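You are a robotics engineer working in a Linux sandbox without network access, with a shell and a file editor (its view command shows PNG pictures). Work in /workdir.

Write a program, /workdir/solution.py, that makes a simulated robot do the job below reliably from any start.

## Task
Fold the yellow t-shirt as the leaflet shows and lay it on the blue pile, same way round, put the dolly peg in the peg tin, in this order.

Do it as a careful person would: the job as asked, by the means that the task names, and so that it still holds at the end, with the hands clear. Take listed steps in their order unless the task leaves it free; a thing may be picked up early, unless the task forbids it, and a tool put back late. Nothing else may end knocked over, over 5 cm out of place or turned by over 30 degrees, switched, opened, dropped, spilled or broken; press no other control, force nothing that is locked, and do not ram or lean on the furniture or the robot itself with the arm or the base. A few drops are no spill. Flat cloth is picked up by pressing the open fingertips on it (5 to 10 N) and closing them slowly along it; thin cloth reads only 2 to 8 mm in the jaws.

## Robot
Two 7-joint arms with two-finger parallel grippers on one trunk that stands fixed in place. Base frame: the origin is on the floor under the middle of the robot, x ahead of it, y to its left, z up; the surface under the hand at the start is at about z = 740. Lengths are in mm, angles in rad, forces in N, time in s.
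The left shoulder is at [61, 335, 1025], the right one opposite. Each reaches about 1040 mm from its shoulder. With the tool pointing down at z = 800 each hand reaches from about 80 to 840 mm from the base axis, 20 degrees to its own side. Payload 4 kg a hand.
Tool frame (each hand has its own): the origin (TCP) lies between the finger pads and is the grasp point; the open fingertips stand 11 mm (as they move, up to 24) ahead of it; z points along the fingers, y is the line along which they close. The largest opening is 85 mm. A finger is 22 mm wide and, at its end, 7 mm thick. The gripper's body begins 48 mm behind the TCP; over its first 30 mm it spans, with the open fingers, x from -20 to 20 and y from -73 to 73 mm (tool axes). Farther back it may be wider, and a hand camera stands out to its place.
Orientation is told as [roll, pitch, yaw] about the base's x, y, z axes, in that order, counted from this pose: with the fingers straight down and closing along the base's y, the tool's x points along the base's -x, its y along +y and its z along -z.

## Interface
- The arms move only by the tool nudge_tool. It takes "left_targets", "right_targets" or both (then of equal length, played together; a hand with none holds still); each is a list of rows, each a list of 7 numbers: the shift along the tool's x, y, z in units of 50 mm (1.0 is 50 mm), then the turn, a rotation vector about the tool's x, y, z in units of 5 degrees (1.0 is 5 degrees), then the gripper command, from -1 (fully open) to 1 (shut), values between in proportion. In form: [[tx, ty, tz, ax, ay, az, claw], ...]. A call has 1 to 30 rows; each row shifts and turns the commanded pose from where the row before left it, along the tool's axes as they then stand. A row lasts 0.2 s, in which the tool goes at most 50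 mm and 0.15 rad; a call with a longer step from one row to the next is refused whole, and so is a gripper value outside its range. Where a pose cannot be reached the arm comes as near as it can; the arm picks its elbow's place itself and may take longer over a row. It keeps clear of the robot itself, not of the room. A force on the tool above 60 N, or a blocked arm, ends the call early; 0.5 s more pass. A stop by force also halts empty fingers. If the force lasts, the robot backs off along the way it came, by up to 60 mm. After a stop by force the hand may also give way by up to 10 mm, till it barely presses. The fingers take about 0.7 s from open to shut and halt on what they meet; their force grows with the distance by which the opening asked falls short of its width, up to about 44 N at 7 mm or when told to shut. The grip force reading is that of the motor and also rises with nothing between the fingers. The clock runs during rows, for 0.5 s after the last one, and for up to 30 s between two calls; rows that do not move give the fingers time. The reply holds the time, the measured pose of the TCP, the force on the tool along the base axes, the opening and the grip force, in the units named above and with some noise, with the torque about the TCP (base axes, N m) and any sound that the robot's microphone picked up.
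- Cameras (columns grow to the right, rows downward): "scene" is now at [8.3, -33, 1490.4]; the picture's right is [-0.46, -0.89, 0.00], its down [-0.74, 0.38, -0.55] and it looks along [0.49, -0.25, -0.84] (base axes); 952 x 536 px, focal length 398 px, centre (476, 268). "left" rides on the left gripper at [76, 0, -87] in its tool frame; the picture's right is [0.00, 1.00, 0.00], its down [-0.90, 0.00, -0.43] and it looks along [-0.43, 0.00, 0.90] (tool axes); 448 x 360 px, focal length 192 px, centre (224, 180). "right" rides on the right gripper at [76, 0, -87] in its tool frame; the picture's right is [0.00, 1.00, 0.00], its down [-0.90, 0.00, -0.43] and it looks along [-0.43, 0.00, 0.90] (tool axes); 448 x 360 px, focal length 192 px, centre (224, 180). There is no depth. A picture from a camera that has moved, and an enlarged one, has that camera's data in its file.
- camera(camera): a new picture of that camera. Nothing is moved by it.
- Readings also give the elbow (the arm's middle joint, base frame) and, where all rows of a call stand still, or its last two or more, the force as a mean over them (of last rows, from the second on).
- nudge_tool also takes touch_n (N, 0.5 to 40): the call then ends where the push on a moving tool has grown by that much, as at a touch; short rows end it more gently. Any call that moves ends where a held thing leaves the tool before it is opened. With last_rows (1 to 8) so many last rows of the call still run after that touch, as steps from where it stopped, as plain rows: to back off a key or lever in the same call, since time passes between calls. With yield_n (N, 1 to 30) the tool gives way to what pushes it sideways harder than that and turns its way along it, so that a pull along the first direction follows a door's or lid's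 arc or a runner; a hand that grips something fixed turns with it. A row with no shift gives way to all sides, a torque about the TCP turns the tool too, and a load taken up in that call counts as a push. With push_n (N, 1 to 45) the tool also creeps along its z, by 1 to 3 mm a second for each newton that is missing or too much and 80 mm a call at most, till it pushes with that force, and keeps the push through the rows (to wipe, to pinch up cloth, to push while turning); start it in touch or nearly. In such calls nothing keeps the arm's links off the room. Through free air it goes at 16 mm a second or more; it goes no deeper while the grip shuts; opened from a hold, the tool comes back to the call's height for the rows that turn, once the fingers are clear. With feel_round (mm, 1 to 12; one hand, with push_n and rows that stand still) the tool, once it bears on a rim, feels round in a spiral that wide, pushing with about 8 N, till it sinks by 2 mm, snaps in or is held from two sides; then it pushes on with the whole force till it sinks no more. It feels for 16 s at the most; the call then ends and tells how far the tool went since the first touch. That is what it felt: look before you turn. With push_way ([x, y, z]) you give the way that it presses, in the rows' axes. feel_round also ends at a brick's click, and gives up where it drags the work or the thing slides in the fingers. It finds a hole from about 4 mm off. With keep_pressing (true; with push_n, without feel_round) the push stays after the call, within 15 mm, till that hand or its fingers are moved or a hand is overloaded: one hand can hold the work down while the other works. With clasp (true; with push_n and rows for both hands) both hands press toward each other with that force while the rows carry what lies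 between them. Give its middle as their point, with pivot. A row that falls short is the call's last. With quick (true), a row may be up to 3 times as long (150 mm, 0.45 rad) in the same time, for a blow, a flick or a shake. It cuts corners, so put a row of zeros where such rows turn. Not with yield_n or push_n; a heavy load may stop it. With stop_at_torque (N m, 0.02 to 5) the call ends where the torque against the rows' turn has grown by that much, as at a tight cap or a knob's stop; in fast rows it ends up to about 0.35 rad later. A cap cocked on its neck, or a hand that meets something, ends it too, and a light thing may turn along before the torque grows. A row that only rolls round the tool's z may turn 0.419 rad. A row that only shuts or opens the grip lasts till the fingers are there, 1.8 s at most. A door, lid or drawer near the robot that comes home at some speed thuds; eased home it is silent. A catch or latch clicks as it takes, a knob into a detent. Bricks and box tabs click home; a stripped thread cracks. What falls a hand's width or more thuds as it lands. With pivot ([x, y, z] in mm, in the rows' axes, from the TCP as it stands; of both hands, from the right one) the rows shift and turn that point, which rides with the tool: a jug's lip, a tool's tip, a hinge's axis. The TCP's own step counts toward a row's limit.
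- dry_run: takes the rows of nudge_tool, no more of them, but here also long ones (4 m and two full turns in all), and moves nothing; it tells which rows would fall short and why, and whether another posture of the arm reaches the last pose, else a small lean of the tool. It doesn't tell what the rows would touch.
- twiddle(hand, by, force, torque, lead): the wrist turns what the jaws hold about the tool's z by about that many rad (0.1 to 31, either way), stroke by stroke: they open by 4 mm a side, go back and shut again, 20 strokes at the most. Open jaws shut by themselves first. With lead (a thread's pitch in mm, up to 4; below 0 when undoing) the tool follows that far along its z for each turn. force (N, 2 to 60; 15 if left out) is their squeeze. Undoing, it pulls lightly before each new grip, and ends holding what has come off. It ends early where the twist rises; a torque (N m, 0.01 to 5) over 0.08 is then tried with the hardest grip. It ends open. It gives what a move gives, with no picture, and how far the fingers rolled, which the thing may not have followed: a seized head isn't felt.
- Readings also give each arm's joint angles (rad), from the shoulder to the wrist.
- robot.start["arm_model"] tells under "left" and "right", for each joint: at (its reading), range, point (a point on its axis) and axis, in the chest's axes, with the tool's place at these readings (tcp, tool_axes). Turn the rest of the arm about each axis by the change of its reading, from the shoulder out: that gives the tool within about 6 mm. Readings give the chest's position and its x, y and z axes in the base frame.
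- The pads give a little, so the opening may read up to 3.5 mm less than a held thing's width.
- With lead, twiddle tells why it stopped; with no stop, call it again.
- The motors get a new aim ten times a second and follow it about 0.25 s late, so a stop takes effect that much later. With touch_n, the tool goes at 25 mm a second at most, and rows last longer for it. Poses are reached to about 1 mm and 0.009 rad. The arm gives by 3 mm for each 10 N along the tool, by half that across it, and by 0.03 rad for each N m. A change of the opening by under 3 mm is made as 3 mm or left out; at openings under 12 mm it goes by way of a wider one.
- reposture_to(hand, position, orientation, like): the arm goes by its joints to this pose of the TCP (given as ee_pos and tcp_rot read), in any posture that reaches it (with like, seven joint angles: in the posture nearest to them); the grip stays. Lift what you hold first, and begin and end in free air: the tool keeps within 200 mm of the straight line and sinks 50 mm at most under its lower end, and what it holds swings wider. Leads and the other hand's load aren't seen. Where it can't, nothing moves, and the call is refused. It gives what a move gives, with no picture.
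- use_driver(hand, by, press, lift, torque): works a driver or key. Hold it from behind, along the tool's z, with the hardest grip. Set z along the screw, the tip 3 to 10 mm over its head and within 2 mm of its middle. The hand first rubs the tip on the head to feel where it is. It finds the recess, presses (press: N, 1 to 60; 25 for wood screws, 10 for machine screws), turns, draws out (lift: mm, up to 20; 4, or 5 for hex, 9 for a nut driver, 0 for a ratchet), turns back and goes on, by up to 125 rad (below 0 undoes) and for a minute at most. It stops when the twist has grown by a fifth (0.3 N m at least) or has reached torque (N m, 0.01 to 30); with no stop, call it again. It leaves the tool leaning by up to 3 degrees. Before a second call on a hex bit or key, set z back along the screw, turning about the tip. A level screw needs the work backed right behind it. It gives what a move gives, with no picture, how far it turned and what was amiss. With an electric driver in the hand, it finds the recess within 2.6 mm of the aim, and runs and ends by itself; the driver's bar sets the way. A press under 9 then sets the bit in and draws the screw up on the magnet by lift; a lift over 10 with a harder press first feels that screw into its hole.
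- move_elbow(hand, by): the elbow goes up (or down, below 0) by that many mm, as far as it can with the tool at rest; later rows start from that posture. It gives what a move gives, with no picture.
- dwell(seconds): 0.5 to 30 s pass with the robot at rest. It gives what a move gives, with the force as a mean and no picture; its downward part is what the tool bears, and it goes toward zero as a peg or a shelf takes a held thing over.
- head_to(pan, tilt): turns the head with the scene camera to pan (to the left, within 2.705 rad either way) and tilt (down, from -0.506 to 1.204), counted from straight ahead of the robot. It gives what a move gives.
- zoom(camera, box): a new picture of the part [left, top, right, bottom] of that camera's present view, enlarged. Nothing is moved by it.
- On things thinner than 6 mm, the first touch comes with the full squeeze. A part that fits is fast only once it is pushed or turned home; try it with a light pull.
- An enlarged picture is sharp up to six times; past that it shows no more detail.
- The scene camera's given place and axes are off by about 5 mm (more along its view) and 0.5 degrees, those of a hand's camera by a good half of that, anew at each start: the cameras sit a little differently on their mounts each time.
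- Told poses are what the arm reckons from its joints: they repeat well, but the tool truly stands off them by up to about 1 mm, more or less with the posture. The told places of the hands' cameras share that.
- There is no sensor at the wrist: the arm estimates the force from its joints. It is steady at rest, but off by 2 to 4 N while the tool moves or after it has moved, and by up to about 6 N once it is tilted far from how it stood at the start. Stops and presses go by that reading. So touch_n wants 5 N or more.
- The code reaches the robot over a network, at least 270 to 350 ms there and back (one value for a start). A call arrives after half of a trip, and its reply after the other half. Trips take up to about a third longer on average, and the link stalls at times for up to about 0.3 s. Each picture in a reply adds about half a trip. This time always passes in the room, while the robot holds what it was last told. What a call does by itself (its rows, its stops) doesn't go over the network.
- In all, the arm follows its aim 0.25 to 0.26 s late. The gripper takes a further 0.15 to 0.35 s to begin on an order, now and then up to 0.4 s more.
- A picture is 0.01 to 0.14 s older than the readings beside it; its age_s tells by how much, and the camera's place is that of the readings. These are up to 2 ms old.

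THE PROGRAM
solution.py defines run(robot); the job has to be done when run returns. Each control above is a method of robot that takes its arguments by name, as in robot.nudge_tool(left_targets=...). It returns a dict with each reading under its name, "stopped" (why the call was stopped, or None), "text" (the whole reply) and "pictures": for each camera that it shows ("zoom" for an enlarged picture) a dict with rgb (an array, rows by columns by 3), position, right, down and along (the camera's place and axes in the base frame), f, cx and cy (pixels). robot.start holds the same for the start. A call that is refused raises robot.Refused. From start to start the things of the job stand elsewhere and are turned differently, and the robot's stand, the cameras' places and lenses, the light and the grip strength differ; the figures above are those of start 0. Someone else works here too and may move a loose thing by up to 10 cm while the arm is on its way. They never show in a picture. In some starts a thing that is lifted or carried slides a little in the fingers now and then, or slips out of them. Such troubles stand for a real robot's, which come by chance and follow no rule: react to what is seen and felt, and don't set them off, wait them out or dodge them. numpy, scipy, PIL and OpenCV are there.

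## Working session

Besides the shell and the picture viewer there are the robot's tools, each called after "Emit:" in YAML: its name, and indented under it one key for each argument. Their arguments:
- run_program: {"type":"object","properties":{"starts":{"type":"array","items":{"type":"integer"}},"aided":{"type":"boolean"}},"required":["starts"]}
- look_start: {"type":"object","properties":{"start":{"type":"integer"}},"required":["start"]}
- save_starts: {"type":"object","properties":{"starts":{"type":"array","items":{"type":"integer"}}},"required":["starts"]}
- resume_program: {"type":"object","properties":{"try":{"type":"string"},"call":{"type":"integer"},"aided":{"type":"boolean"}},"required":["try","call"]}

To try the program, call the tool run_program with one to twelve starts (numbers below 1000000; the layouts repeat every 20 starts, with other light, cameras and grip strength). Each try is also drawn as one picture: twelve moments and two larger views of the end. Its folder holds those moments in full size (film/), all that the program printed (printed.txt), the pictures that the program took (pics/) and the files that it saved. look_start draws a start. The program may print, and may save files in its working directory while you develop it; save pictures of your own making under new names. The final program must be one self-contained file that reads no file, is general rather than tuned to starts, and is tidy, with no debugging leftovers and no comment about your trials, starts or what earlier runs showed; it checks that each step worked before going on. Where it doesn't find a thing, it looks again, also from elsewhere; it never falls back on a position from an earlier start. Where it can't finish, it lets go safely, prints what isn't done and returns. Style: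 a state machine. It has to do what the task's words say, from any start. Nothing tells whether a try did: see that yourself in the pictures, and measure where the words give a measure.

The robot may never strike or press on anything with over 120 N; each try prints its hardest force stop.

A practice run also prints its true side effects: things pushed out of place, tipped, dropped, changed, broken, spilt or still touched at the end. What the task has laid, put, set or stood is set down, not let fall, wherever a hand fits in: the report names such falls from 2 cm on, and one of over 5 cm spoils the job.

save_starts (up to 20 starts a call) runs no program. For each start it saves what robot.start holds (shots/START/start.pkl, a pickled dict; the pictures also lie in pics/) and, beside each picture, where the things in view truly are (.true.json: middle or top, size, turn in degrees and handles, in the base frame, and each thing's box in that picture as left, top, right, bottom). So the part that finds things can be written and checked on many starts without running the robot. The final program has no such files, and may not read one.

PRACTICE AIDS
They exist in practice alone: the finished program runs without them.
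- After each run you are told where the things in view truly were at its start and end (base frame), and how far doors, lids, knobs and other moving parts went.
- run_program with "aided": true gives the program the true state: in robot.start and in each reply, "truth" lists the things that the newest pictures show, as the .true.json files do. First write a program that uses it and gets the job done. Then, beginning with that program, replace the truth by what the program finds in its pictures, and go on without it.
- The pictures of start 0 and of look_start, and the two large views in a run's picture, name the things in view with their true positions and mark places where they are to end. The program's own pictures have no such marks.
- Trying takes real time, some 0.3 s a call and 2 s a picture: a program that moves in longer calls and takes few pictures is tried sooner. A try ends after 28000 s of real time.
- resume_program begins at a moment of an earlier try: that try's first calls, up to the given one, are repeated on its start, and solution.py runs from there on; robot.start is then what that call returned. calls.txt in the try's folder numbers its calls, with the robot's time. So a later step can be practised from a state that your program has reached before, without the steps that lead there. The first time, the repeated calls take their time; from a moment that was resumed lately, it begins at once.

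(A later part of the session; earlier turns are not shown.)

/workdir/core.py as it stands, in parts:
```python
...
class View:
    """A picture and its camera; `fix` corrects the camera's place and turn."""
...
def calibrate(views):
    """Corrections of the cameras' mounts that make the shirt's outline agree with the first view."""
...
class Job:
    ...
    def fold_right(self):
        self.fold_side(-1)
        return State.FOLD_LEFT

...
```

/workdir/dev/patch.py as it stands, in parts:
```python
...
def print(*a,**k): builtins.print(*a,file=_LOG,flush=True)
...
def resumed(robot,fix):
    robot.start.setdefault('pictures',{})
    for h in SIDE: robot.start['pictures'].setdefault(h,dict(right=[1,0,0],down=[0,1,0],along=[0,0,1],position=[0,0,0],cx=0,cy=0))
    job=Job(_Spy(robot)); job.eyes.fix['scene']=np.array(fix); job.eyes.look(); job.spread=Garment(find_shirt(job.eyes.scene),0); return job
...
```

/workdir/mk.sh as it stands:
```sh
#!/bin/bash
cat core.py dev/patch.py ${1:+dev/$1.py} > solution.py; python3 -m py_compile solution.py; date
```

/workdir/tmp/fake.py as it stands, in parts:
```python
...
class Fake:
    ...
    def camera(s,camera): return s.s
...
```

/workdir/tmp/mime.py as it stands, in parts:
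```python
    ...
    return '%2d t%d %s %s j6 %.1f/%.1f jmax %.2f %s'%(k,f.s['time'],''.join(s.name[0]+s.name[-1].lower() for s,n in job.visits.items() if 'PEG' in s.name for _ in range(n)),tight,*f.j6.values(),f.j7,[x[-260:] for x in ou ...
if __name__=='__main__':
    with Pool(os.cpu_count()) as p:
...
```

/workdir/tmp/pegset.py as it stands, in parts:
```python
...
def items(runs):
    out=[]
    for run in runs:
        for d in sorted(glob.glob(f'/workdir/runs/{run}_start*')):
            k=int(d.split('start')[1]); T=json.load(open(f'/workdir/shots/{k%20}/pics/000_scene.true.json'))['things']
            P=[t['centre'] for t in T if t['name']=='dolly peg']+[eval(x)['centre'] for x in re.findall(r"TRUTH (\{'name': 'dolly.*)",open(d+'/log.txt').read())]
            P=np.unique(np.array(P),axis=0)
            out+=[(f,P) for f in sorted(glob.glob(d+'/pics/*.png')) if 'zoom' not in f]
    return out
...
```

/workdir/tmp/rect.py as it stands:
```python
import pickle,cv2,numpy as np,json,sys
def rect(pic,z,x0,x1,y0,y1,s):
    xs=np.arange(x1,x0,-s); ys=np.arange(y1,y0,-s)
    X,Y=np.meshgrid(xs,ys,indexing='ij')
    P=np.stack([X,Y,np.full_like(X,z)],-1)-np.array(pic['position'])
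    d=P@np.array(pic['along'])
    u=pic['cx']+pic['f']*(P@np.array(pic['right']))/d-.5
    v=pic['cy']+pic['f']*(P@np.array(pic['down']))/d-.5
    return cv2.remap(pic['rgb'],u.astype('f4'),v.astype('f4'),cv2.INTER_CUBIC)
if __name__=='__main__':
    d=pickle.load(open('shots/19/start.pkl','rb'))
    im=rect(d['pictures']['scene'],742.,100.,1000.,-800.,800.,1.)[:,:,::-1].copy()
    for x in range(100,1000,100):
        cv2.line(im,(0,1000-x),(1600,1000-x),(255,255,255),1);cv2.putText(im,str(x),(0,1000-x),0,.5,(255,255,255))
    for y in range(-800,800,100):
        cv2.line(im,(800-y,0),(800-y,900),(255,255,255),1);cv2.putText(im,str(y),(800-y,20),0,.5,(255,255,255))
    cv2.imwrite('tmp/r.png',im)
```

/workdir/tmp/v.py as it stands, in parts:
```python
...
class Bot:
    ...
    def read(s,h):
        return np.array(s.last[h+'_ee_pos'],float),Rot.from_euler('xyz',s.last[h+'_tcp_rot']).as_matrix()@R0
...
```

View /workdir/tmp/b.png

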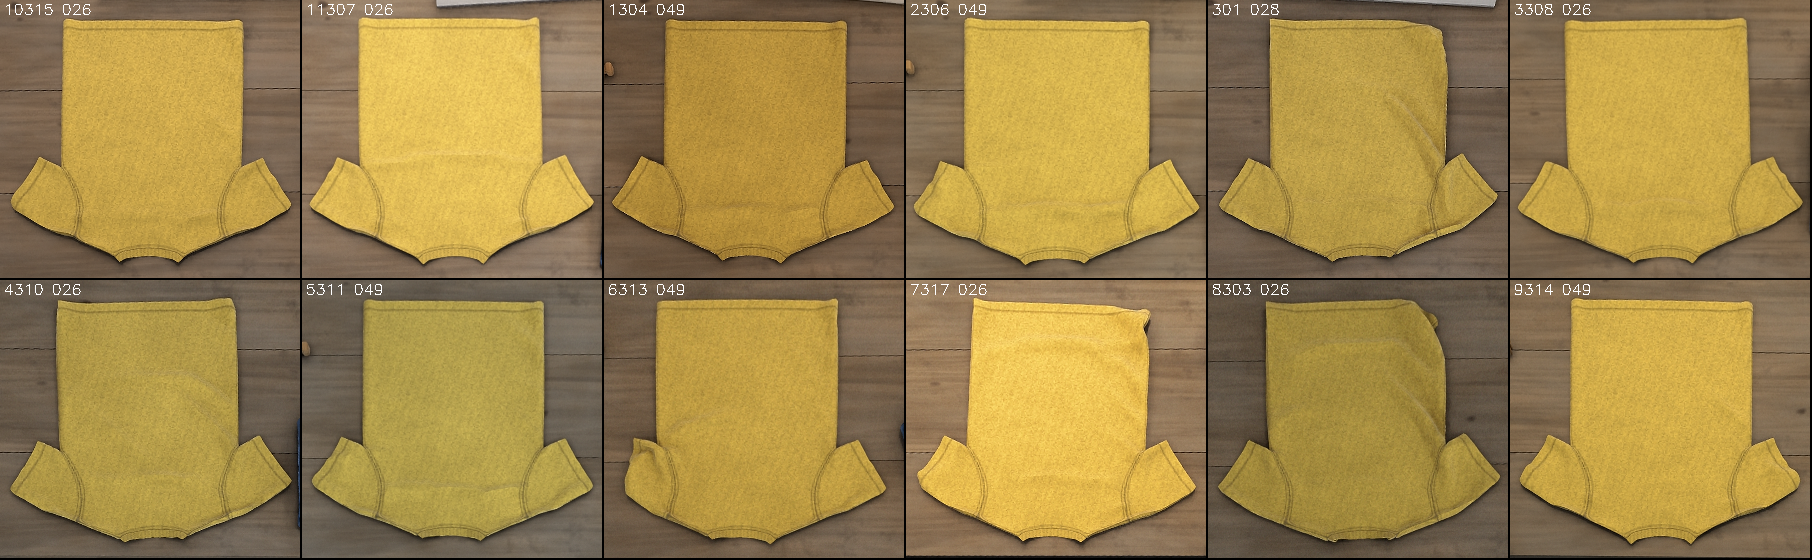

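View /workdir/runs/027_start6313/film.png

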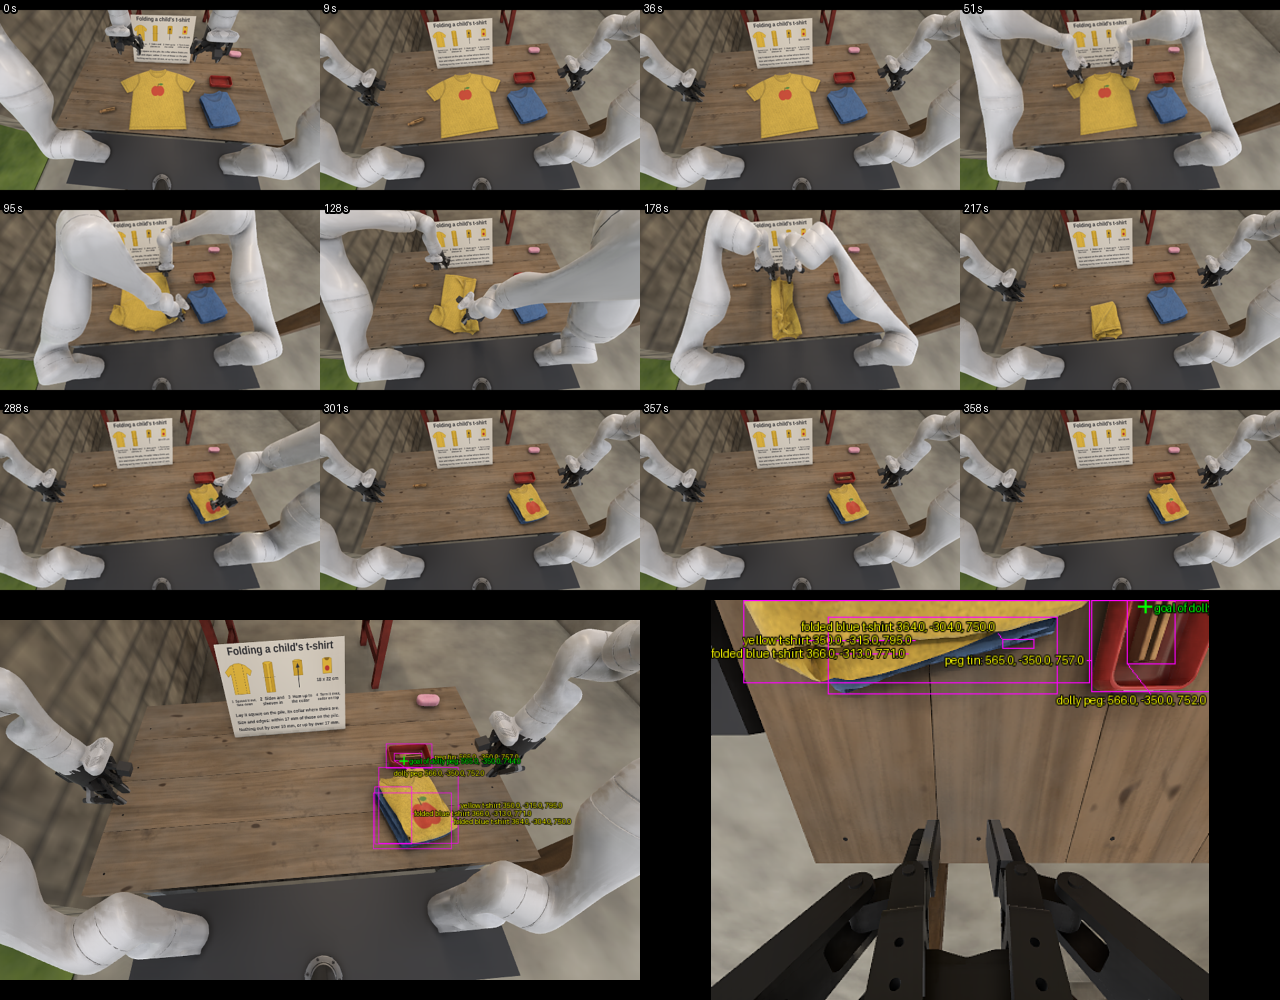

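```bash
cd /workdir && cat var.sh; ls dev; cat > tmp/fixof.py <<'E'
# camera corrections of a tidy run, recomputed from its pictures
import sys,glob,json,cv2,numpy as np
sys.path.insert(0,'/workdir')
from core import *
def load(f):
    p=json.load(open(f[:-4]+'.json')); p['rgb']=cv2.imread(f)[:,:,::-1].copy(); return p
def fixof(d):
    fs=sorted(glob.glob(d+'/pics/*.png')); z=[i for i,f in enumerate(fs) if 'zoom' in f][0]; pre=fs[:z]
    r=[f for f in pre if 'right' in f][-1]; l=pre[pre.index(r)-1]; s=[f for f in pre[:pre.index(l)] if 'scene' in f][-1]
    return calibrate([View(load(s),'scene')]+[View(load(f),f[:-4].split('_')[-1]) for f in (fs[0],fs[1],l,r)])
if __name__=='__main__': print({k:np.round(v,3).tolist() for k,v in fixof(sys.argv[1]).items()})
E
python3 tmp/fixof.py runs/027_start6313; sed -n 20,40p runs/027_start6313/calls.txt | tr '\n' ';'; echo; sed -n 20,62p runs/027_start2306/calls.txt | tr '\n' ';'
```

```text
#!/bin/bash
# var.sh exp run_dir "dict(...)"
./mk.sh $1 >/dev/null; python3 -c "import pickle;print('FIX=',pickle.load(open('runs/$2/fix.pkl','rb'))['scene'].tolist())" >> solution.py; echo "VAR=$3" >> solution.py
a1.py
b1.py
l1.py
p1.py
patch.py
r1.py
s1.py
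t1.py
{'scene': [3.081, 5.341, 2.671, 0.054, -0.713, 0.284], 'left': [0.667, 0.486, 0.264, 0.113, 0.011, -0.032], 'right': [-1.427, 2.756, 3.354, 0.082, -0.18, 0.053]}
20 33.4 s head_to;21 34.4 s reposture_to;22 35.4 s reposture_to;23 35.8 s camera;24 37.0 s camera;25 37.6 s camera;26 41.6 s nudge_tool;27 42.0 s camera;28 42.5 s camera;29 43.0 s camera;30 46.2 s nudge_tool;31 51.0 s nudge_tool;32 52.8 s nudge_tool;33 56.9 s nudge_tool;34 62.9 s nudge_tool;35 66.4 s nudge_tool;36 67.8 s nudge_tool;37 72.4 s reposture_to;38 78.7 s reposture_to;39 79.1 s zoom;40 79.8 s zoom;
20 33.5 s head_to;21 34.5 s reposture_to;22 35.6 s reposture_to;23 36.1 s camera;24 37.2 s camera;25 38.0 s camera;26 41.8 s nudge_tool;27 42.1 s camera;28 42.6 s camera;29 43.1 s camera;30 45.6 s nudge_tool;31 49.3 s nudge_tool;32 50.3 s nudge_tool;33 55.1 s nudge_tool;34 60.7 s nudge_tool;35 63.4 s nudge_tool;36 65.5 s nudge_tool;37 69.0 s reposture_to;38 75.6 s reposture_to;39 76.0 s zoom;40 76.7 s zoom;41 81.0 s nudge_tool;42 81.4 s camera;43 84.6 s nudge_tool;44 88.1 s nudge_tool;45 89.3 s nudge_tool;46 94.2 s nudge_tool;47 97.6 s nudge_tool;48 102.2 s nudge_tool;49 111.1 s reposture_to;50 112.4 s reposture_to;51 112.8 s zoom;52 113.4 s zoom;53 118.1 s nudge_tool;54 118.5 s camera;55 121.7 s nudge_tool;56 130.3 s nudge_tool;57 132.8 s nudge_tool;58 139.8 s nudge_tool;59 141.8 s nudge_tool;60 145.2 s nudge_tool;61 148.9 s nudge_tool;62 156.4 s reposture_to;
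```

```bash
cd /workdir && cat > dev/c1.py <<'E'
def run(robot):
    job=resumed(robot,[3.081, 5.341, 2.671, 0.054, -0.713, 0.284])
    A=job.arms; s0=A.send
    def send(paths,**k):
        w=s0(paths,**k); job.robot.camera(camera='scene'); job.robot.camera(camera='right'); job.robot.camera(camera='left'); return w
    A.send=send
    job.fold_right()
E
./mk.sh c1
```

```text
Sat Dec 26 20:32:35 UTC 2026
```

Emit:
resume_program:
  try: "027_start6313"
  call: 39
  aided: true

```text
start 6313: the program ran to its end; ended at 131 s after 38 calls; force stops 0; side effects: none; picture: runs/028_start6313/film.png
truly, at the start (base frame, mm): yellow t-shirt middle [440.0, 64.0, 742.0], its own corners (two of the hem, then the upper outer ends) [[195.0, 209.0, 742.0], [224.0, -122.0, 742.0], [576.0, -178.0, 743.0], [532.0, 325.0, 743.0]], the middle of its top edge [642.0, 81.0, 742.0], 100% lying open; dolly peg middle [304.0, 363.0, 748.0], turned 109.0 degrees; peg tin top [565.0, -350.0, 744.0], turned -90.0 degrees; folded blue t-shirt middle [366.0, -313.0, 771.0], turned -74.0 degrees; folded blue t-shirt middle [364.0, -304.0, 750.0], turned -77.0 degrees; leaflet middle [819.0, 61.0, 873.0], turned -89.0 degrees; peg tin middle [565.0, -350.0, 757.0], turned -90.0 degrees
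truly, at the end (base frame, mm): yellow t-shirt middle [426.0, 104.0, 746.0], its own corners (two of the hem, then the upper outer ends) [[656.0, 219.0, 742.0], [640.0, 57.0, 761.0], [351.0, 139.0, 758.0], [339.0, 277.0, 741.0]], the middle of its top edge [229.0, 77.0, 742.0], 68% lying open; dolly peg middle [569.0, 379.0, 748.0], turned 90.0 degrees; peg tin top [565.0, -350.0, 744.0], turned -90.0 degrees; folded blue t-shirt middle [366.0, -313.0, 771.0], turned -74.0 degrees; folded blue t-shirt middle [364.0, -304.0, 750.0], turned -77.0 degrees; peg tin middle [565.0, -350.0, 757.0], turned -90.0 degrees
```

```bash
cd /workdir && grep -v TRUTH runs/028_start6313/log.txt | cut -c1-200; grep "TRUTH {'name': 'yellow" runs/028_start6313/log.txt | sed 's/.*own_corners/own/' | cut -c1-170 | uniq; python3 tmp/top.py 028 1900 1.5
```

```text
STATE FOLD_RIGHT t=79
SHAPE a 0.2 mid 68 w 328 len 440 area 149 | L 203 164 R 222 163
fold_side<fold_right t=83.9 real=463 
    l [306.   55.2 830.  116.1  -9.9  21.5  33. ] tip[304.1  55.3 831.8] F[2.2, 0.0, 0.8] w33.2 g0.1 j[0.29, 0.34, -0.48, 2.44, -0.6, 0.03, 1.0] 
    r [632.  -80.1 830.    0.2  -8.   -0.   33. ] tip[631.3 -79.7 832.1] F[0.3, 0.2, -1.0] w33.2 g0.0 j[0.21, 0.87, -0.47, 1.24, 0.5, 1.01, 2.39]
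fold_side<fold_right t=88.3 real=476 
    l [ 306.6 -144.8  747.6  116.1  -11.    22.4   33. ] tip[ 308.1 -145.4  748.8] F[2.1, -0.5, -0.3] w33.2 g0.0 j[1.0, 0.72, -0.11, 2.04, -0.73, -0.08, 0.78] 
    r [632.  -80.1 744.5   0.2  -8.   -0.   33. ] tip[631.4 -80.  743.8] F[-0.3, -1.0, -1.0] w33.2 g0.1 j[0.23, 0.98, -0.42, 1.32, 0.56, 0.82, 2.33]
pinch<fold_side<fold_right t=94.3 real=527 
    l [ 306.6 -144.8  747.6  116.1  -11.    22.4    0. ] tip[ 310.4 -148.1  746.7] F[2.2, 1.7, 8.3] w2.8 g35.4 j[1.02, 0.73, -0.09, 2.03, -0.73, -0.08, 0.78] 
    r [632.  -80.1 744.5   0.2  -8.   -0.    0. ] tip[635.  -78.2 743.4] F[-1.6, 1.1, 6.8] w2.8 g38.3 j[0.23, 0.99, -0.42, 1.3, 0.56, 0.83, 2.32]
pinch<fold_side<fold_right t=97.2 real=554 
    l [ 306.6 -144.8  756.6  116.1  -11.    22.4    0. ] tip[ 304.4 -144.4  752.3] F[1.1, -1.0, -0.3] w2.8 g34.6 j[1.02, 0.71, -0.09, 2.04, -0.73, -0.05, 0.78] 
    r [632.  -80.1 753.5   0.2  -8.   -0.    0. ] tip[629.9 -82.  747.1] F[-0.3, -0.1, -1.5] w2.5 g38.4 j[0.23, 0.98, -0.42, 1.31, 0.56, 0.85, 2.33]
carry<fold_side<fold_right t=105.7 real=621 
    l [305.9  70.2 767.8 236.2 -11.6  12.6   0. ] tip[307.   70.9 767.7] F[4.2, -0.8, 1.3] w2.8 g35.2 j[0.37, 0.58, -0.57, 2.44, -1.2, -0.32, -0.57] 
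    r [631.7  -1.2 759.3   0.2 -13.7  31.8   0. ] tip[632.7  -1.6 759.6] F[-1.6, -0.3, -1.7] w2.5 g38.0 j[0.75, 1.32, -0.17, 0.56, 0.71, 1.55, 2.21]
carry<fold_side<fold_right t=108.6 real=658 
    l [305.9  72.3 752.  244.3 -11.4  11.6   0. ] tip[305.7  71.1 752.9] F[4.5, -0.1, 4.9] w2.8 g35.7 j[0.36, 0.65, -0.61, 2.44, -1.18, -0.39, -0.73] 
    r [631.7  -0.4 754.    0.2 -14.7  33.1   0. ] tip[631.2   0.  753.5] F[-1.2, -0.2, -2.6] w2.5 g38.1 j[0.77, 1.36, -0.15, 0.53, 0.72, 1.57, 2.2]
move_roughly<release<_rel t=113.4 real=713 
    l [270.8  89.2 859.  244.3 -11.4  11.6  22. ] tip[270.2  90.4 858.2] F[1.3, -0.6, -0.4] w21.5 g0.1 j[-0.08, 0.34, -1.16, 2.4, -2.25, -0.48, 0.23] 
    r [631.6  38.6 861.    0.2 -19.4  27.9  22. ] tip[632.   38.3 862.1] F[-0.3, -1.4, -4.4] w22.5 g0.1 j[0.8, 1.19, -0.17, 0.53, 0.72, 1.61, 2.23]
move_roughly<withdraw<fold_side t=119.3 real=731 
    l [270.8 169.2 880.  244.3  -7.7   9.   22. ] tip[271.  168.5 879.7] F[1.1, 0.1, 0.1] w21.5 g0.1 j[-0.77, 0.41, -1.66, 2.43, -2.43, -0.65, 0.6] 
    r [ 400. -500.  880.  -90.    0.    0.   30.] tip[ 400.8 -499.7  877.3] F[-1.7, 1.0, -0.7] w28.5 g0.1 j[-0.49, 0.35, -0.04, 1.95, 0.02, 0.83, 2.02]
SHAPE a -1.6 mid 118 w 239 len 449 area 105 | L 195 164 R 63 77
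own': [[651.0, 233.0, 742.0], [646.0, -92.0, 742.0], [306.0, -171.0, 748.0], [337.0, 277.0, 741.0]], 'lies_open': 0.98, 'neck': [230.0, 79.0, 742.0]}
own': [[651.0, 233.0, 742.0], [646.0, -91.0, 742.0], [306.0, -171.0, 748.0], [337.0, 277.0, 741.0]], 'lies_open': 0.98, 'neck': [230.0, 79.0, 742.0]}
own': [[656.0, 221.0, 742.0], [644.0, -78.0, 742.0], [314.0, -167.0, 749.0], [338.0, 277.0, 741.0]], 'lies_open': 0.95, 'neck': [231.0, 74.0, 742.0]}
own': [[657.0, 217.0, 742.0], [639.0, -82.0, 746.0], [308.0, -163.0, 754.0], [339.0, 277.0, 741.0]], 'lies_open': 0.95, 'neck': [231.0, 74.0, 742.0]}
own': [[657.0, 217.0, 744.0], [642.0, -3.0, 760.0], [323.0, 77.0, 764.0], [339.0, 277.0, 741.0]], 'lies_open': 0.7, 'neck': [230.0, 75.0, 742.0]}
own': [[657.0, 217.0, 744.0], [641.0, -1.0, 755.0], [321.0, 81.0, 753.0], [339.0, 277.0, 741.0]], 'lies_open': 0.69, 'neck': [231.0, 75.0, 742.0]}
own': [[656.0, 219.0, 742.0], [640.0, 57.0, 761.0], [351.0, 139.0, 758.0], [339.0, 277.0, 741.0]], 'lies_open': 0.68, 'neck': [229.0, 77.0, 742.0]}
```

View /workdir/tmp/a.png

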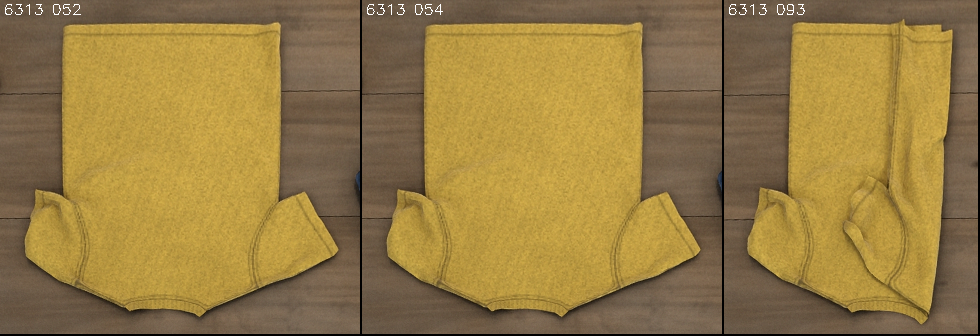

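```bash
cd /workdir && ls runs/028_start6313/pics | grep png | tr '\n' ' '; grep -n "TRUTH {'name': 'yellow\|^[a-z]" runs/028_start6313/log.txt | sed 's/TRUTH.*own_corners/own/' | cut -c1-130 | tail -14; python3 - <<'E'
import cv2,glob,numpy as np
fs=sorted(glob.glob('runs/028_start6313/pics/*.png')); fs=[f for f in fs if 'zoom' not in f][-9:]
print(fs)
ims=[cv2.imread(f) for f in fs]; ims=[cv2.resize(i[120:420,150:600],(540,360)) if i.shape[1]>900 else i for i in ims]
cv2.imwrite('tmp/a.png',np.vstack([np.hstack(ims[i:i+3]) for i in(0,3,6)]))
E
```

```text
052_zoom.png 053_scene.png 054_zoom.png 056_scene.png 057_right.png 058_left.png 059_scene.png 061_scene.png 062_right.png 063_left.png 066_scene.png 067_right.png 068_left.png 070_scene.png 071_right.png 072_left.png 075_scene.png 076_right.png 077_left.png 079_scene.png 080_right.png 081_left.png 083_scene.png 084_right.png 085_left.png 087_scene.png 088_right.png 089_left.png 093_zoom.png 52:own': [[657.0, 217.0, 744.0], [642.0, -3.0, 760.0], [323.0, 77.0, 764.0], [339.0, 277.0, 741.0]], 'lies_open': 0.7, 'neck': [23
54:carry<fold_side<fold_right t=108.6 real=658 
57:own': [[657.0, 217.0, 744.0], [641.0, -1.0, 755.0], [321.0, 81.0, 753.0], [339.0, 277.0, 741.0]], 'lies_open': 0.69, 'neck': [2
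59:own': [[657.0, 217.0, 744.0], [641.0, -1.0, 755.0], [321.0, 81.0, 753.0], [339.0, 277.0, 741.0]], 'lies_open': 0.69, 'neck': [2
61:own': [[657.0, 217.0, 744.0], [641.0, -1.0, 755.0], [321.0, 81.0, 753.0], [339.0, 277.0, 741.0]], 'lies_open': 0.69, 'neck': [2
63:move_roughly<release<_rel t=113.4 real=713 
66:own': [[656.0, 219.0, 742.0], [640.0, 57.0, 761.0], [351.0, 139.0, 758.0], [339.0, 277.0, 741.0]], 'lies_open': 0.68, 'neck': [
68:own': [[656.0, 219.0, 742.0], [640.0, 57.0, 761.0], [351.0, 139.0, 758.0], [339.0, 277.0, 741.0]], 'lies_open': 0.68, 'neck': [
70:own': [[656.0, 219.0, 742.0], [640.0, 57.0, 761.0], [351.0, 139.0, 758.0], [339.0, 277.0, 741.0]], 'lies_open': 0.68, 'neck': [
72:move_roughly<withdraw<fold_side t=119.3 real=731 
75:own': [[656.0, 219.0, 742.0], [640.0, 57.0, 761.0], [351.0, 139.0, 758.0], [339.0, 277.0, 741.0]], 'lies_open': 0.68, 'neck': [
77:own': [[656.0, 219.0, 742.0], [640.0, 57.0, 761.0], [351.0, 139.0, 758.0], [339.0, 277.0, 741.0]], 'lies_open': 0.68, 'neck': [
79:own': [[656.0, 219.0, 742.0], [640.0, 57.0, 761.0], [351.0, 139.0, 758.0], [339.0, 277.0, 741.0]], 'lies_open': 0.68, 'neck': [
81:own': [[656.0, 219.0, 742.0], [640.0, 57.0, 761.0], [351.0, 139.0, 758.0], [339.0, 277.0, 741.0]], 'lies_open': 0.68, 'neck': [
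['runs/028_start6313/pics/079_scene.png', 'runs/028_start6313/pics/080_right.png', 'runs/028_start6313/pics/081_left.png', 'runs/028_start6313/pics/083_scene.png', 'runs/028_start6313/pics/084_right.png', 'runs/028_start6313/pics/085_left.png', 'runs/028_start6313/pics/087_scene.png', 'runs/028_start6313/pics/088_right.png', 'runs/028_start6313/pics/089_left.png']
```

View /workdir/tmp/a.png

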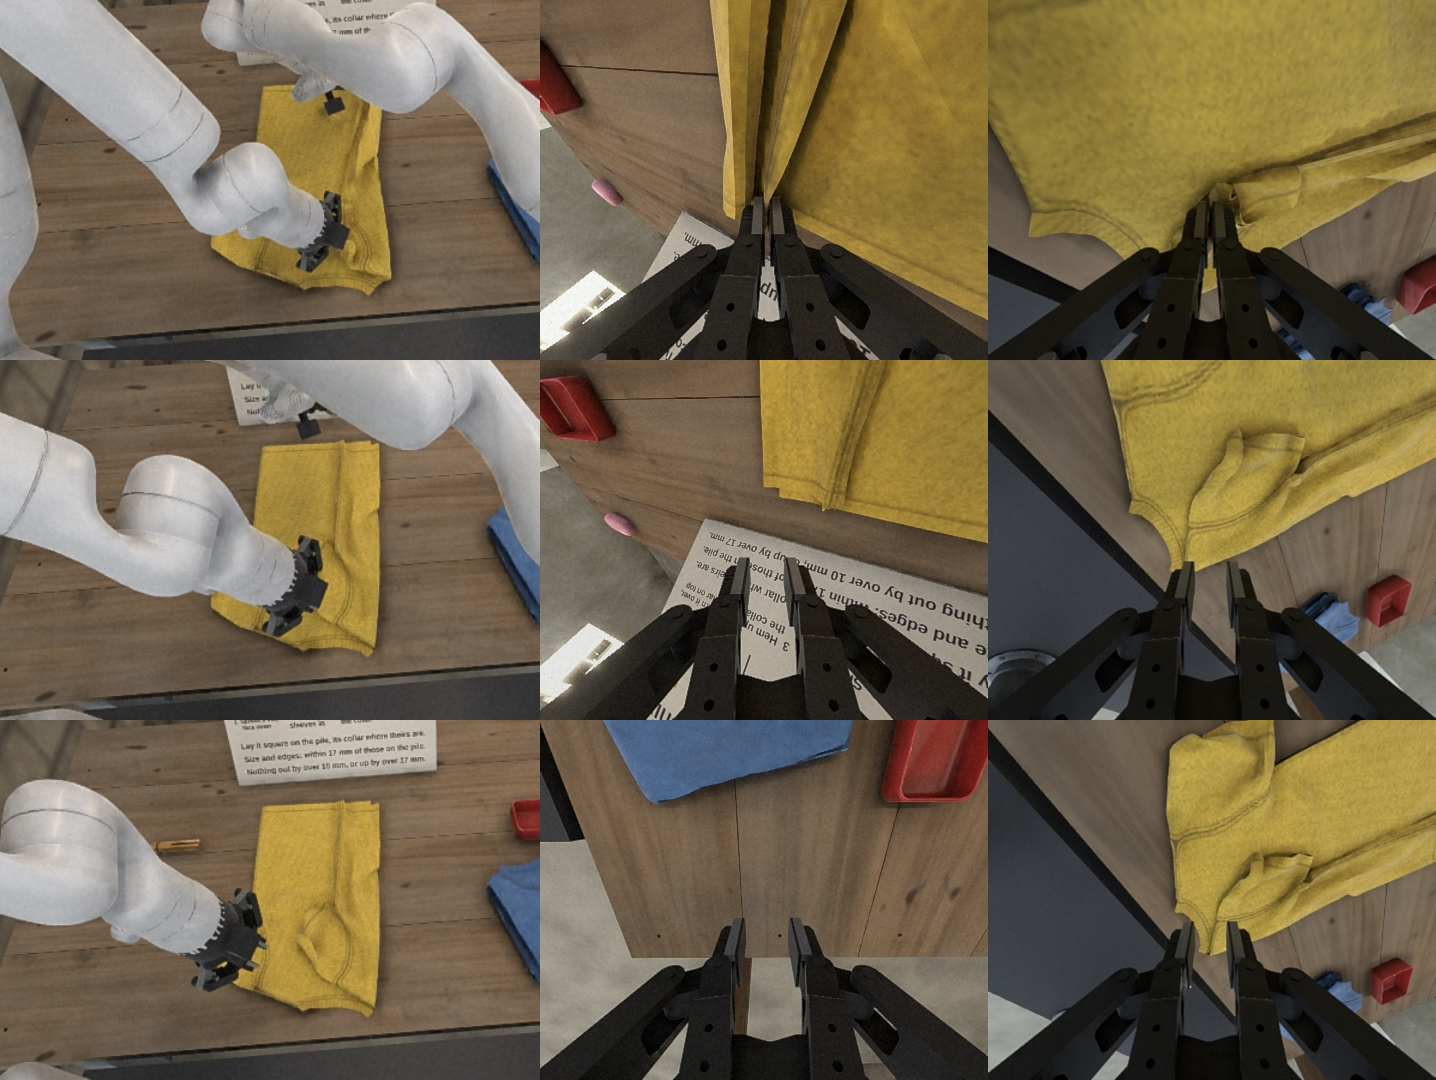

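```bash
cd /workdir && for k in 8303 301 7317; do sed -n 8,24p runs/027_start$k/calls.txt | tr '\n' ';'; echo; ls runs/027_start$k/film | tr '\n' ' '; echo; done; for d in runs/026*; do grep -A2 "^pinch<turn\|^carry<turn" $d/log.txt | grep -v "^--" | awk '/^[a-z]/{printf "%s ",$2} /^ /{printf "%s ",$0}' | sed 's/\[[^]]*\]//g; s/tip//g; s/ F / /g; s/ g[0-9.]* j//g; s/  */ /g'; echo; done; cat dev/t1.py
```

```text
8 14.8 s camera;9 15.3 s camera;10 15.9 s camera;11 18.6 s nudge_tool;12 27.9 s nudge_tool;13 30.3 s nudge_tool;14 34.6 s nudge_tool;15 40.0 s nudge_tool;16 42.6 s nudge_tool;17 44.1 s nudge_tool;18 48.3 s reposture_to;19 52.6 s reposture_to;20 53.0 s zoom;21 53.7 s zoom;22 58.2 s nudge_tool;23 58.6 s camera;24 61.8 s nudge_tool;
00_0s.png 01_10s.png 02_40s.png 03_70s.png 04_99s.png 05_125s.png 06_162s.png 07_200s.png 08_250s.png 09_270s.png 10_314s.png 11_328s.png 
8 14.2 s camera;9 14.7 s camera;10 15.3 s camera;11 18.6 s nudge_tool;12 27.1 s nudge_tool;13 28.8 s nudge_tool;14 33.1 s nudge_tool;15 39.0 s nudge_tool;16 42.6 s nudge_tool;17 44.0 s nudge_tool;18 49.4 s reposture_to;19 54.8 s reposture_to;20 55.2 s zoom;21 55.9 s zoom;22 60.2 s nudge_tool;23 60.6 s camera;24 63.2 s nudge_tool;
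00_0s.png 01_10s.png 02_33s.png 03_61s.png 04_95s.png 05_122s.png 06_149s.png 07_199s.png 08_230s.png 09_279s.png 10_308s.png 11_337s.png 
8 14.2 s camera;9 14.7 s camera;10 15.2 s camera;11 18.5 s nudge_tool;12 26.9 s nudge_tool;13 28.7 s nudge_tool;14 33.5 s nudge_tool;15 39.0 s nudge_tool;16 41.5 s nudge_tool;17 43.6 s nudge_tool;18 49.6 s reposture_to;19 55.5 s reposture_to;20 55.9 s zoom;21 56.6 s zoom;22 60.2 s nudge_tool;23 60.5 s camera;24 63.1 s nudge_tool;
00_0s.png 01_10s.png 02_39s.png 03_72s.png 04_101s.png 05_134s.png 06_180s.png 07_214s.png 08_269s.png 09_274s.png 10_314s.png 11_330s.png 
t=57.6 l w7.7 r w3.8 t=59.3 l w3.5 r w3.8 t=63.5 l w3.1 r w3.5 t=69.0 l w3.1 r w3.1 
t=54.9 l w4.3 r w5.6 t=56.4 l w4.3 r w3.6 t=60.6 l w4.0 r w3.2 t=66.1 l w4.0 r w3.2 
t=33.2 l w3.6 r w3.6 t=35.1 l w3.6 r w3.6 t=39.3 l w3.2 r w3.2 t=44.8 l w3.2 r w3.2 
t=56.4 l w6.8 r w5.2 t=58.0 l w3.6 r w3.6 t=62.2 l w3.2 r w3.2 t=67.7 l w3.2 r w3.2 
t=25.5 l w5.2 r w3.6 t=27.8 l w3.6 r w3.6 t=31.8 l w3.1 r w3.1 t=37.3 l w3.1 r w3.1 
t=54.9 l w7.3 r w5.9 t=56.6 l w4.1 r w5.1 t=61.3 l w3.5 r w3.5 t=66.8 l w3.5 r w3.2 
t=25.9 l w7.6 r w8.0 t=28.2 l w3.6 r w2.8 t=32.5 l w3.6 r w2.8 t=38.0 l w3.2 r w2.4 
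t=63.1 l w3.6 r w3.9 t=64.2 l w3.6 r w3.9 t=69.2 l w3.3 r w3.6 t=74.7 l w3.3 r w3.6 
t=23.7 l w4.0 r w4.0 t=25.6 l w3.6 r w3.6 t=29.6 l w3.6 r w3.2 t=35.6 l w3.2 r w3.2 
t=50.5 l w3.5 r w3.5 t=51.6 l w3.5 r w3.5 t=56.5 l w3.2 r w3.2 t=63.0 l w3.2 r w2.8 
t=21.2 l w3.6 r w3.1 t=23.0 l w3.6 r w3.1 t=27.9 l w3.1 r w3.1 t=33.8 l w3.1 r w3.1 
t=26.5 l w4.1 r w7.1 t=28.8 l w4.1 r w3.7 t=33.6 l w3.7 r w3.7 t=39.2 l w3.1 r w3.1 
def run(robot):
    globals().update(VAR); robot.start.setdefault('pictures',{})
    for h in SIDE: robot.start['pictures'].setdefault(h,dict(right=[1,0,0],down=[0,1,0],along=[0,0,1],position=[0,0,0],cx=0,cy=0))
    job=Job(_Spy(robot)); job.eyes.fix['scene']=np.array(FIX); arms=job.arms; eyes=job.eyes
    for h in SIDE: arms.now[h][6]=0
    arms.trail={h:[arms.now[h]] for h in SIDE}
    x,y=PLACE; half=distance(arms.now["left"][:2], arms.now["right"][:2]) / 2 + 6
    def both(*keys):
        return {hand: [pose((x + ahead, y + left + side * half), TABLE + height, side * 90, (-pitch, -side * roll))
                       for ahead, left, height, pitch, roll in keys] for hand, side in SIDE.items()}
    def snap():
        for c in CAMERAS: eyes.look(c)
    swing = both((300, ASIDE, 300, 20, 5), (350, 0, 435, 45, 5), (490, 0, 435, 60, 5))
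    arms.carry({hand: [alter(arms.now[hand], 25 * unit(ANG), up=50)] + swing[hand] for hand in SIDE}, step=42)
    for k in((445, 0, 385, 55, 5), (250, 0, 195, 35, 5), (150,0,100,26,3.5),(110,0,60,22,3),(85, 0, 35, 20, 2.5), (55, 0, 10, 20, 0)):
        arms.carry(both(k),step=30); snap()
```

```bash
cd /workdir && cat > tmp/dur.py <<'E'
import sys,glob,re,numpy as np
for run in sys.argv[1:]:
  for d in sorted(glob.glob(f'runs/{run}_start*')):
    L=[l.split() for l in open(d+'/calls.txt') if re.match(r'\d+ ',l)]; t=np.array([float(l[1]) for l in L]); n=[l[3] for l in L]
    z=n.index('zoom'); c=max(i for i in range(z) if n[i]=='camera')
    print(d[5:],np.round(np.diff(t[c:z-1]),1))
E
python3 tmp/dur.py 027 025 026; python3 tmp/top.py 026 1900 1.8 i=0
```

```text
027_start10315 [2.8 8.1 1.7 4.2 6.1 3.3 1.4 4.5]
027_start11307 [3.3 4.1 1.8 4.2 5.4 2.9 1.4 4.2]
027_start1304 [2.7 9.1 1.2 4.3 5.6 2.8 1.5 5.6]
027_start2306 [2.5 3.7 1.  4.8 5.6 2.7 2.1 3.5]
027_start301 [3.3 8.5 1.7 4.3 5.9 3.6 1.4 5.4]
027_start3308 [3.4 3.5 1.2 4.2 5.4 2.5 1.4 5.6]
027_start4310 [3.1 8.5 2.4 4.9 5.5 3.  2.1 4.2]
027_start5311 [3.1 4.4 2.3 4.3 5.4 3.4 1.3 4.4]
027_start6313 [3.2 4.8 1.8 4.1 6.  3.5 1.4 4.6]
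027_start7317 [3.3 8.4 1.8 4.8 5.5 2.5 2.1 6. ]
027_start8303 [2.7 9.3 2.4 4.3 5.4 2.6 1.5 4.2]
027_start9314 [3.2 4.1 1.1 4.3 5.4 3.6 1.4 4.4]
025_start160 [3.  8.8 1.8 4.2 5.4 2.8 1.3 4.8]
025_start162 [2.7 8.3 1.6 5.1 5.7 3.3 1.4 5.5]
025_start164 [2.6 8.6 1.  4.9 6.4 2.7 1.4 5.6]
025_start166 [3.1 4.  1.  4.8 5.6 3.2 1.3 3.9]
025_start167 [2.4 8.1 1.5 4.1 5.6 3.1 1.4 4.5]
025_start170 [3.  3.8 1.8 4.  5.4 3.  1.5 4.4]
025_start171 [3.1 4.7 1.7 4.3 5.4 2.9 1.3 4.5]
025_start173 [3.1 4.2 1.  4.9 6.5 3.  2.1 4.1]
025_start174 [2.4 4.8 1.1 5.  5.4 3.5 1.6 4.4]
025_start176 [2.3 8.2 1.6 4.1 5.4 2.7 1.4 5.5]
025_start177 [2.2 4.4 1.1 4.  5.4 2.6 1.3 6.1]
025_start178 [2.9 8.4 2.3 4.  5.7 3.1 1.3 5.1]
026_start180 [2.6 8.3 1.7 4.2 5.5 2.9 1.4 4.6]
026_start182 [2.3 8.5 1.5 4.2 5.5 2.7 1.3 5.5]
026_start183 [3.2 3.9 1.9 4.2 5.5 3.3 1.4 4.3]
026_start185 [2.6 8.3 1.6 4.2 5.5 2.8 1.4 4.7]
026_start187 [3.2 8.6 2.3 4.  5.5 2.8 1.3 4.3]
026_start189 [2.5 8.7 1.7 4.7 5.5 3.8 1.4 5.2]
026_start192 [2.5 8.4 2.3 4.3 5.5 2.7 1.4 5.4]
026_start194 [2.5 4.2 1.1 5.  5.5 2.8 2.1 4.6]
026_start195 [3.2 4.3 1.9 4.  6.  3.1 1.6 4.6]
026_start196 [2.6 4.1 1.1 4.9 6.5 2.7 1.5 5.4]
026_start198 [3.2 4.8 1.8 4.9 5.9 3.9 1.5 4.8]
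026_start199 [3.1 8.8 2.3 4.8 5.6 3.7 1.4 5.2]
```

View /workdir/tmp/a.png

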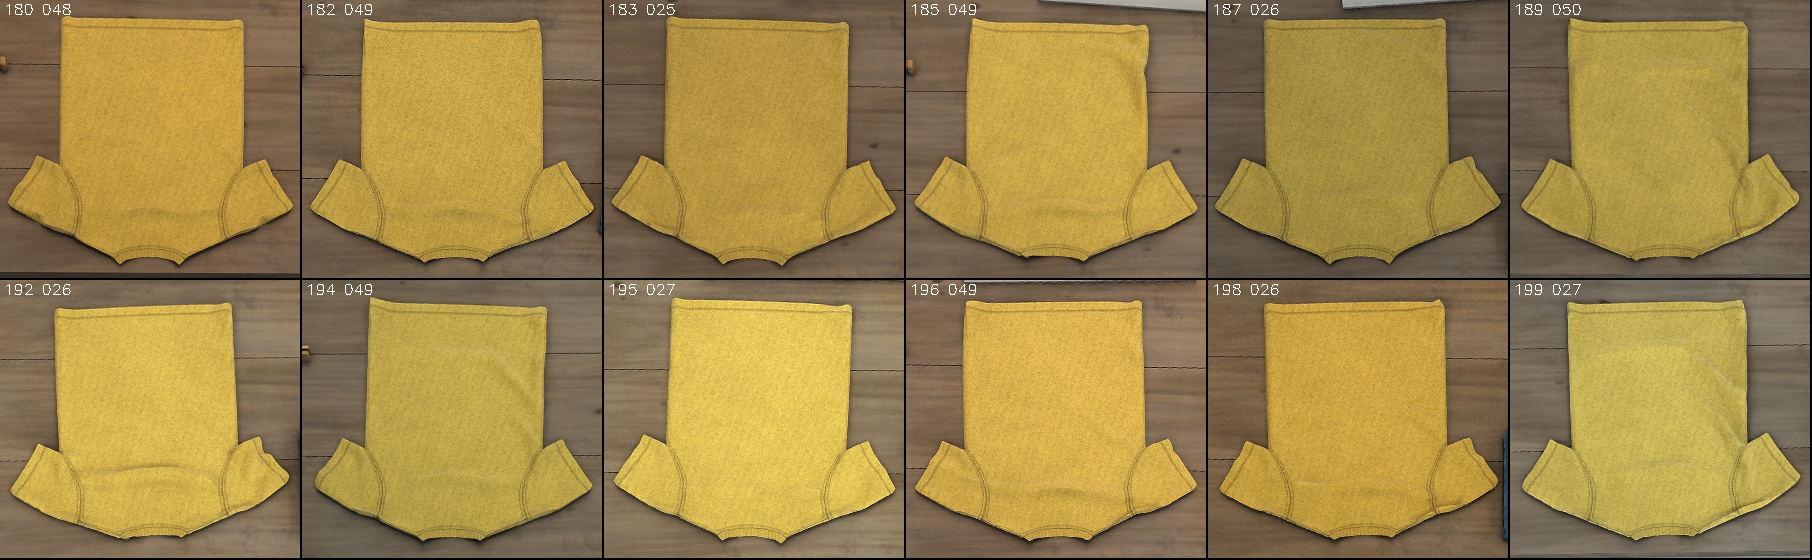

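```bash
cd /workdir && cat > tmp/pn.py <<'E'
import sys,glob,re,numpy as np
np.set_printoptions(precision=1,suppress=True,linewidth=200,sign=' ')
def blocks(t):
    for m in re.finditer(r'^(\S+) t=(\S+) real.*\n    l \[(.*?)\] tip\[(.*?)\] F\[(.*?)\] w(\S+) g(\S+).*\n    r \[(.*?)\] tip\[(.*?)\] F\[(.*?)\] w(\S+) g(\S+)',t,re.M):
        f=lambda s:np.array(s.replace(',',' ').split(),float); g=m.groups()
        yield g[0],float(g[1]),[(f(g[i]),f(g[i+1]),f(g[i+2]),float(g[i+3]),float(g[i+4])) for i in(2,7)]
if __name__=='__main__':
  for run in sys.argv[1:]:
    for d in sorted(glob.glob(f'runs/{run}_start*')):
        B=list(blocks(open(d+'/log.txt').read())); i=[k for k,b in enumerate(B) if b[0].startswith('pinch<turn')][0]
        print(d[14:],'%.1f'%(B[i][1]-B[i-1][1]),*['| F0 %4.1f d%s F%4.1f w %.1f %.1f %.1f'%(B[i-1][2][h][2][2],B[i][2][h][1]-B[i][2][h][0][:3],B[i][2][h][2][2],B[i][2][h][3],B[i+1][2][h][3],B[i+2][2][h][3]) for h in(0,1)])
E
python3 tmp/pn.py 025 026
```

```text
160 8.8 | F0  1.0 d[-1.1 -1.7 -0.4] F 7.0 w 4.3 4.3 4.0 | F0 -0.1 d[ 0.5  2.4  0.3] F 6.4 w 4.3 4.0 3.7
162 8.3 | F0 -0.7 d[ 1.1 -2.6 -0.5] F 6.9 w 3.7 3.7 3.1 | F0  0.7 d[ 0.   2.2  0.5] F 6.1 w 5.4 3.7 3.1
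164 8.6 | F0 -0.3 d[ 0.3 -2.3 -0.3] F 8.0 w 3.2 3.2 3.2 | F0 -3.0 d[ 0.6  1.7 -0.2] F 6.7 w 4.8 4.5 4.0
166 4.0 | F0  0.0 d[ 1.3 -2.8 -0.6] F 7.6 w 4.0 4.0 3.6 | F0  1.0 d[ 0.9  2.2 -0.6] F 7.4 w 4.0 4.0 3.6
167 8.1 | F0 -0.9 d[ 0.7 -2.6  0.1] F 7.0 w 6.4 4.1 3.6 | F0 -1.1 d[ 1.2  1.8 -0.7] F 6.1 w 3.6 3.6 3.2
170 3.8 | F0 -0.8 d[ 2.1 -1.8 -0.4] F 7.1 w 3.2 3.2 3.2 | F0 -0.9 d[ 0.3  3.1 -0.4] F 6.0 w 3.2 3.2 3.2
171 4.7 | F0 -1.5 d[ 0.7 -2.1 -0.1] F 6.8 w 3.6 3.6 3.2 | F0 -2.4 d[ 0.5  1.5  0.2] F 6.5 w 3.6 3.6 3.2
173 4.2 | F0 -1.0 d[ 0.6 -1.4  0.2] F 6.6 w 3.5 3.5 3.2 | F0  2.0 d[ 0.4  1.2  0.1] F 8.1 w 3.5 3.5 3.2
174 4.8 | F0  1.1 d[-1.1 -2.9 -1.2] F 6.6 w 3.2 3.2 3.2 | F0 -0.3 d[ 1.   1.4 -0.5] F 7.4 w 3.6 3.6 3.6
176 8.2 | F0  1.9 d[ 0.6 -1.9 -0.3] F 7.0 w 7.1 3.6 3.2 | F0 -0.1 d[-0.3  2.2 -0.3] F 7.4 w 4.1 4.1 3.6
177 4.4 | F0  1.0 d[ 0.1 -1.1  0. ] F 7.2 w 3.5 3.5 3.2 | F0  1.1 d[-0.2  1.9 -1.4] F 6.5 w 3.5 3.2 3.2
178 8.4 | F0  0.6 d[ 1.  -2.4 -0.3] F 6.9 w 6.0 3.6 3.6 | F0  1.9 d[ 0.8  0.8 -1.1] F 6.9 w 3.6 3.6 3.2
180 8.3 | F0 -0.6 d[ 1.1 -2.2 -0.2] F 7.0 w 7.7 3.5 3.1 | F0  1.9 d[ 1.   1.8  0.3] F 7.0 w 3.8 3.8 3.5
182 8.5 | F0  1.8 d[ 0.1 -2.  -0.4] F 7.2 w 4.3 4.3 4.0 | F0  0.8 d[ 0.5  1.8 -0.4] F 7.6 w 5.6 3.6 3.2
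183 3.9 | F0 -0.1 d[ 1.2 -0.8 -0.6] F 7.5 w 3.6 3.6 3.2 | F0 -1.5 d[ 1.3  2.4 -0.3] F 6.9 w 3.6 3.6 3.2
185 8.3 | F0  0.1 d[ 0.5 -2.2 -0.1] F 8.5 w 6.8 3.6 3.2 | F0 -1.5 d[ 0.8  1.6 -0.5] F 6.0 w 5.2 3.6 3.2
187 8.6 | F0 -1.2 d[ 0.7 -1.9 -0.9] F 7.6 w 5.2 3.6 3.1 | F0 -1.2 d[ 1.6  1.4 -0.2] F 8.3 w 3.6 3.6 3.1
189 8.7 | F0 -0.7 d[ 1.  -1.8  0.1] F 7.7 w 7.3 4.1 3.5 | F0  0.4 d[ 1.1  1.9 -0.2] F 7.3 w 5.9 5.1 3.5
192 8.4 | F0 -0.4 d[-0.2 -1.6 -0.3] F 6.9 w 7.6 3.6 3.6 | F0 -0.2 d[ 0.   1.5 -0.2] F 6.4 w 8.0 2.8 2.8
194 4.2 | F0  0.1 d[-0.1 -3.2 -0.3] F 6.9 w 3.6 3.6 3.3 | F0  1.3 d[ 0.7  0.5 -0.4] F 7.0 w 3.9 3.9 3.6
195 4.3 | F0  0.1 d[ 0.7 -1.5 -1. ] F 6.4 w 4.0 3.6 3.6 | F0  0.7 d[-0.2  2.4  0. ] F 6.2 w 4.0 3.6 3.2
196 4.1 | F0  2.2 d[ 0.7 -1.6 -0.5] F 7.4 w 3.5 3.5 3.2 | F0  1.0 d[ 0.4  0.7 -0.2] F 7.3 w 3.5 3.5 3.2
198 4.8 | F0  0.7 d[ 0.2 -2.   0.5] F 7.1 w 3.6 3.6 3.1 | F0 -1.1 d[ 0.7  0.7 -0.1] F 7.4 w 3.1 3.1 3.1
199 8.8 | F0 -0.8 d[ 1.3 -2.3 -0.6] F 7.1 w 4.1 4.1 3.7 | F0 -0.2 d[ 0.7  2.3 -0.3] F 7.2 w 7.1 3.7 3.7
```

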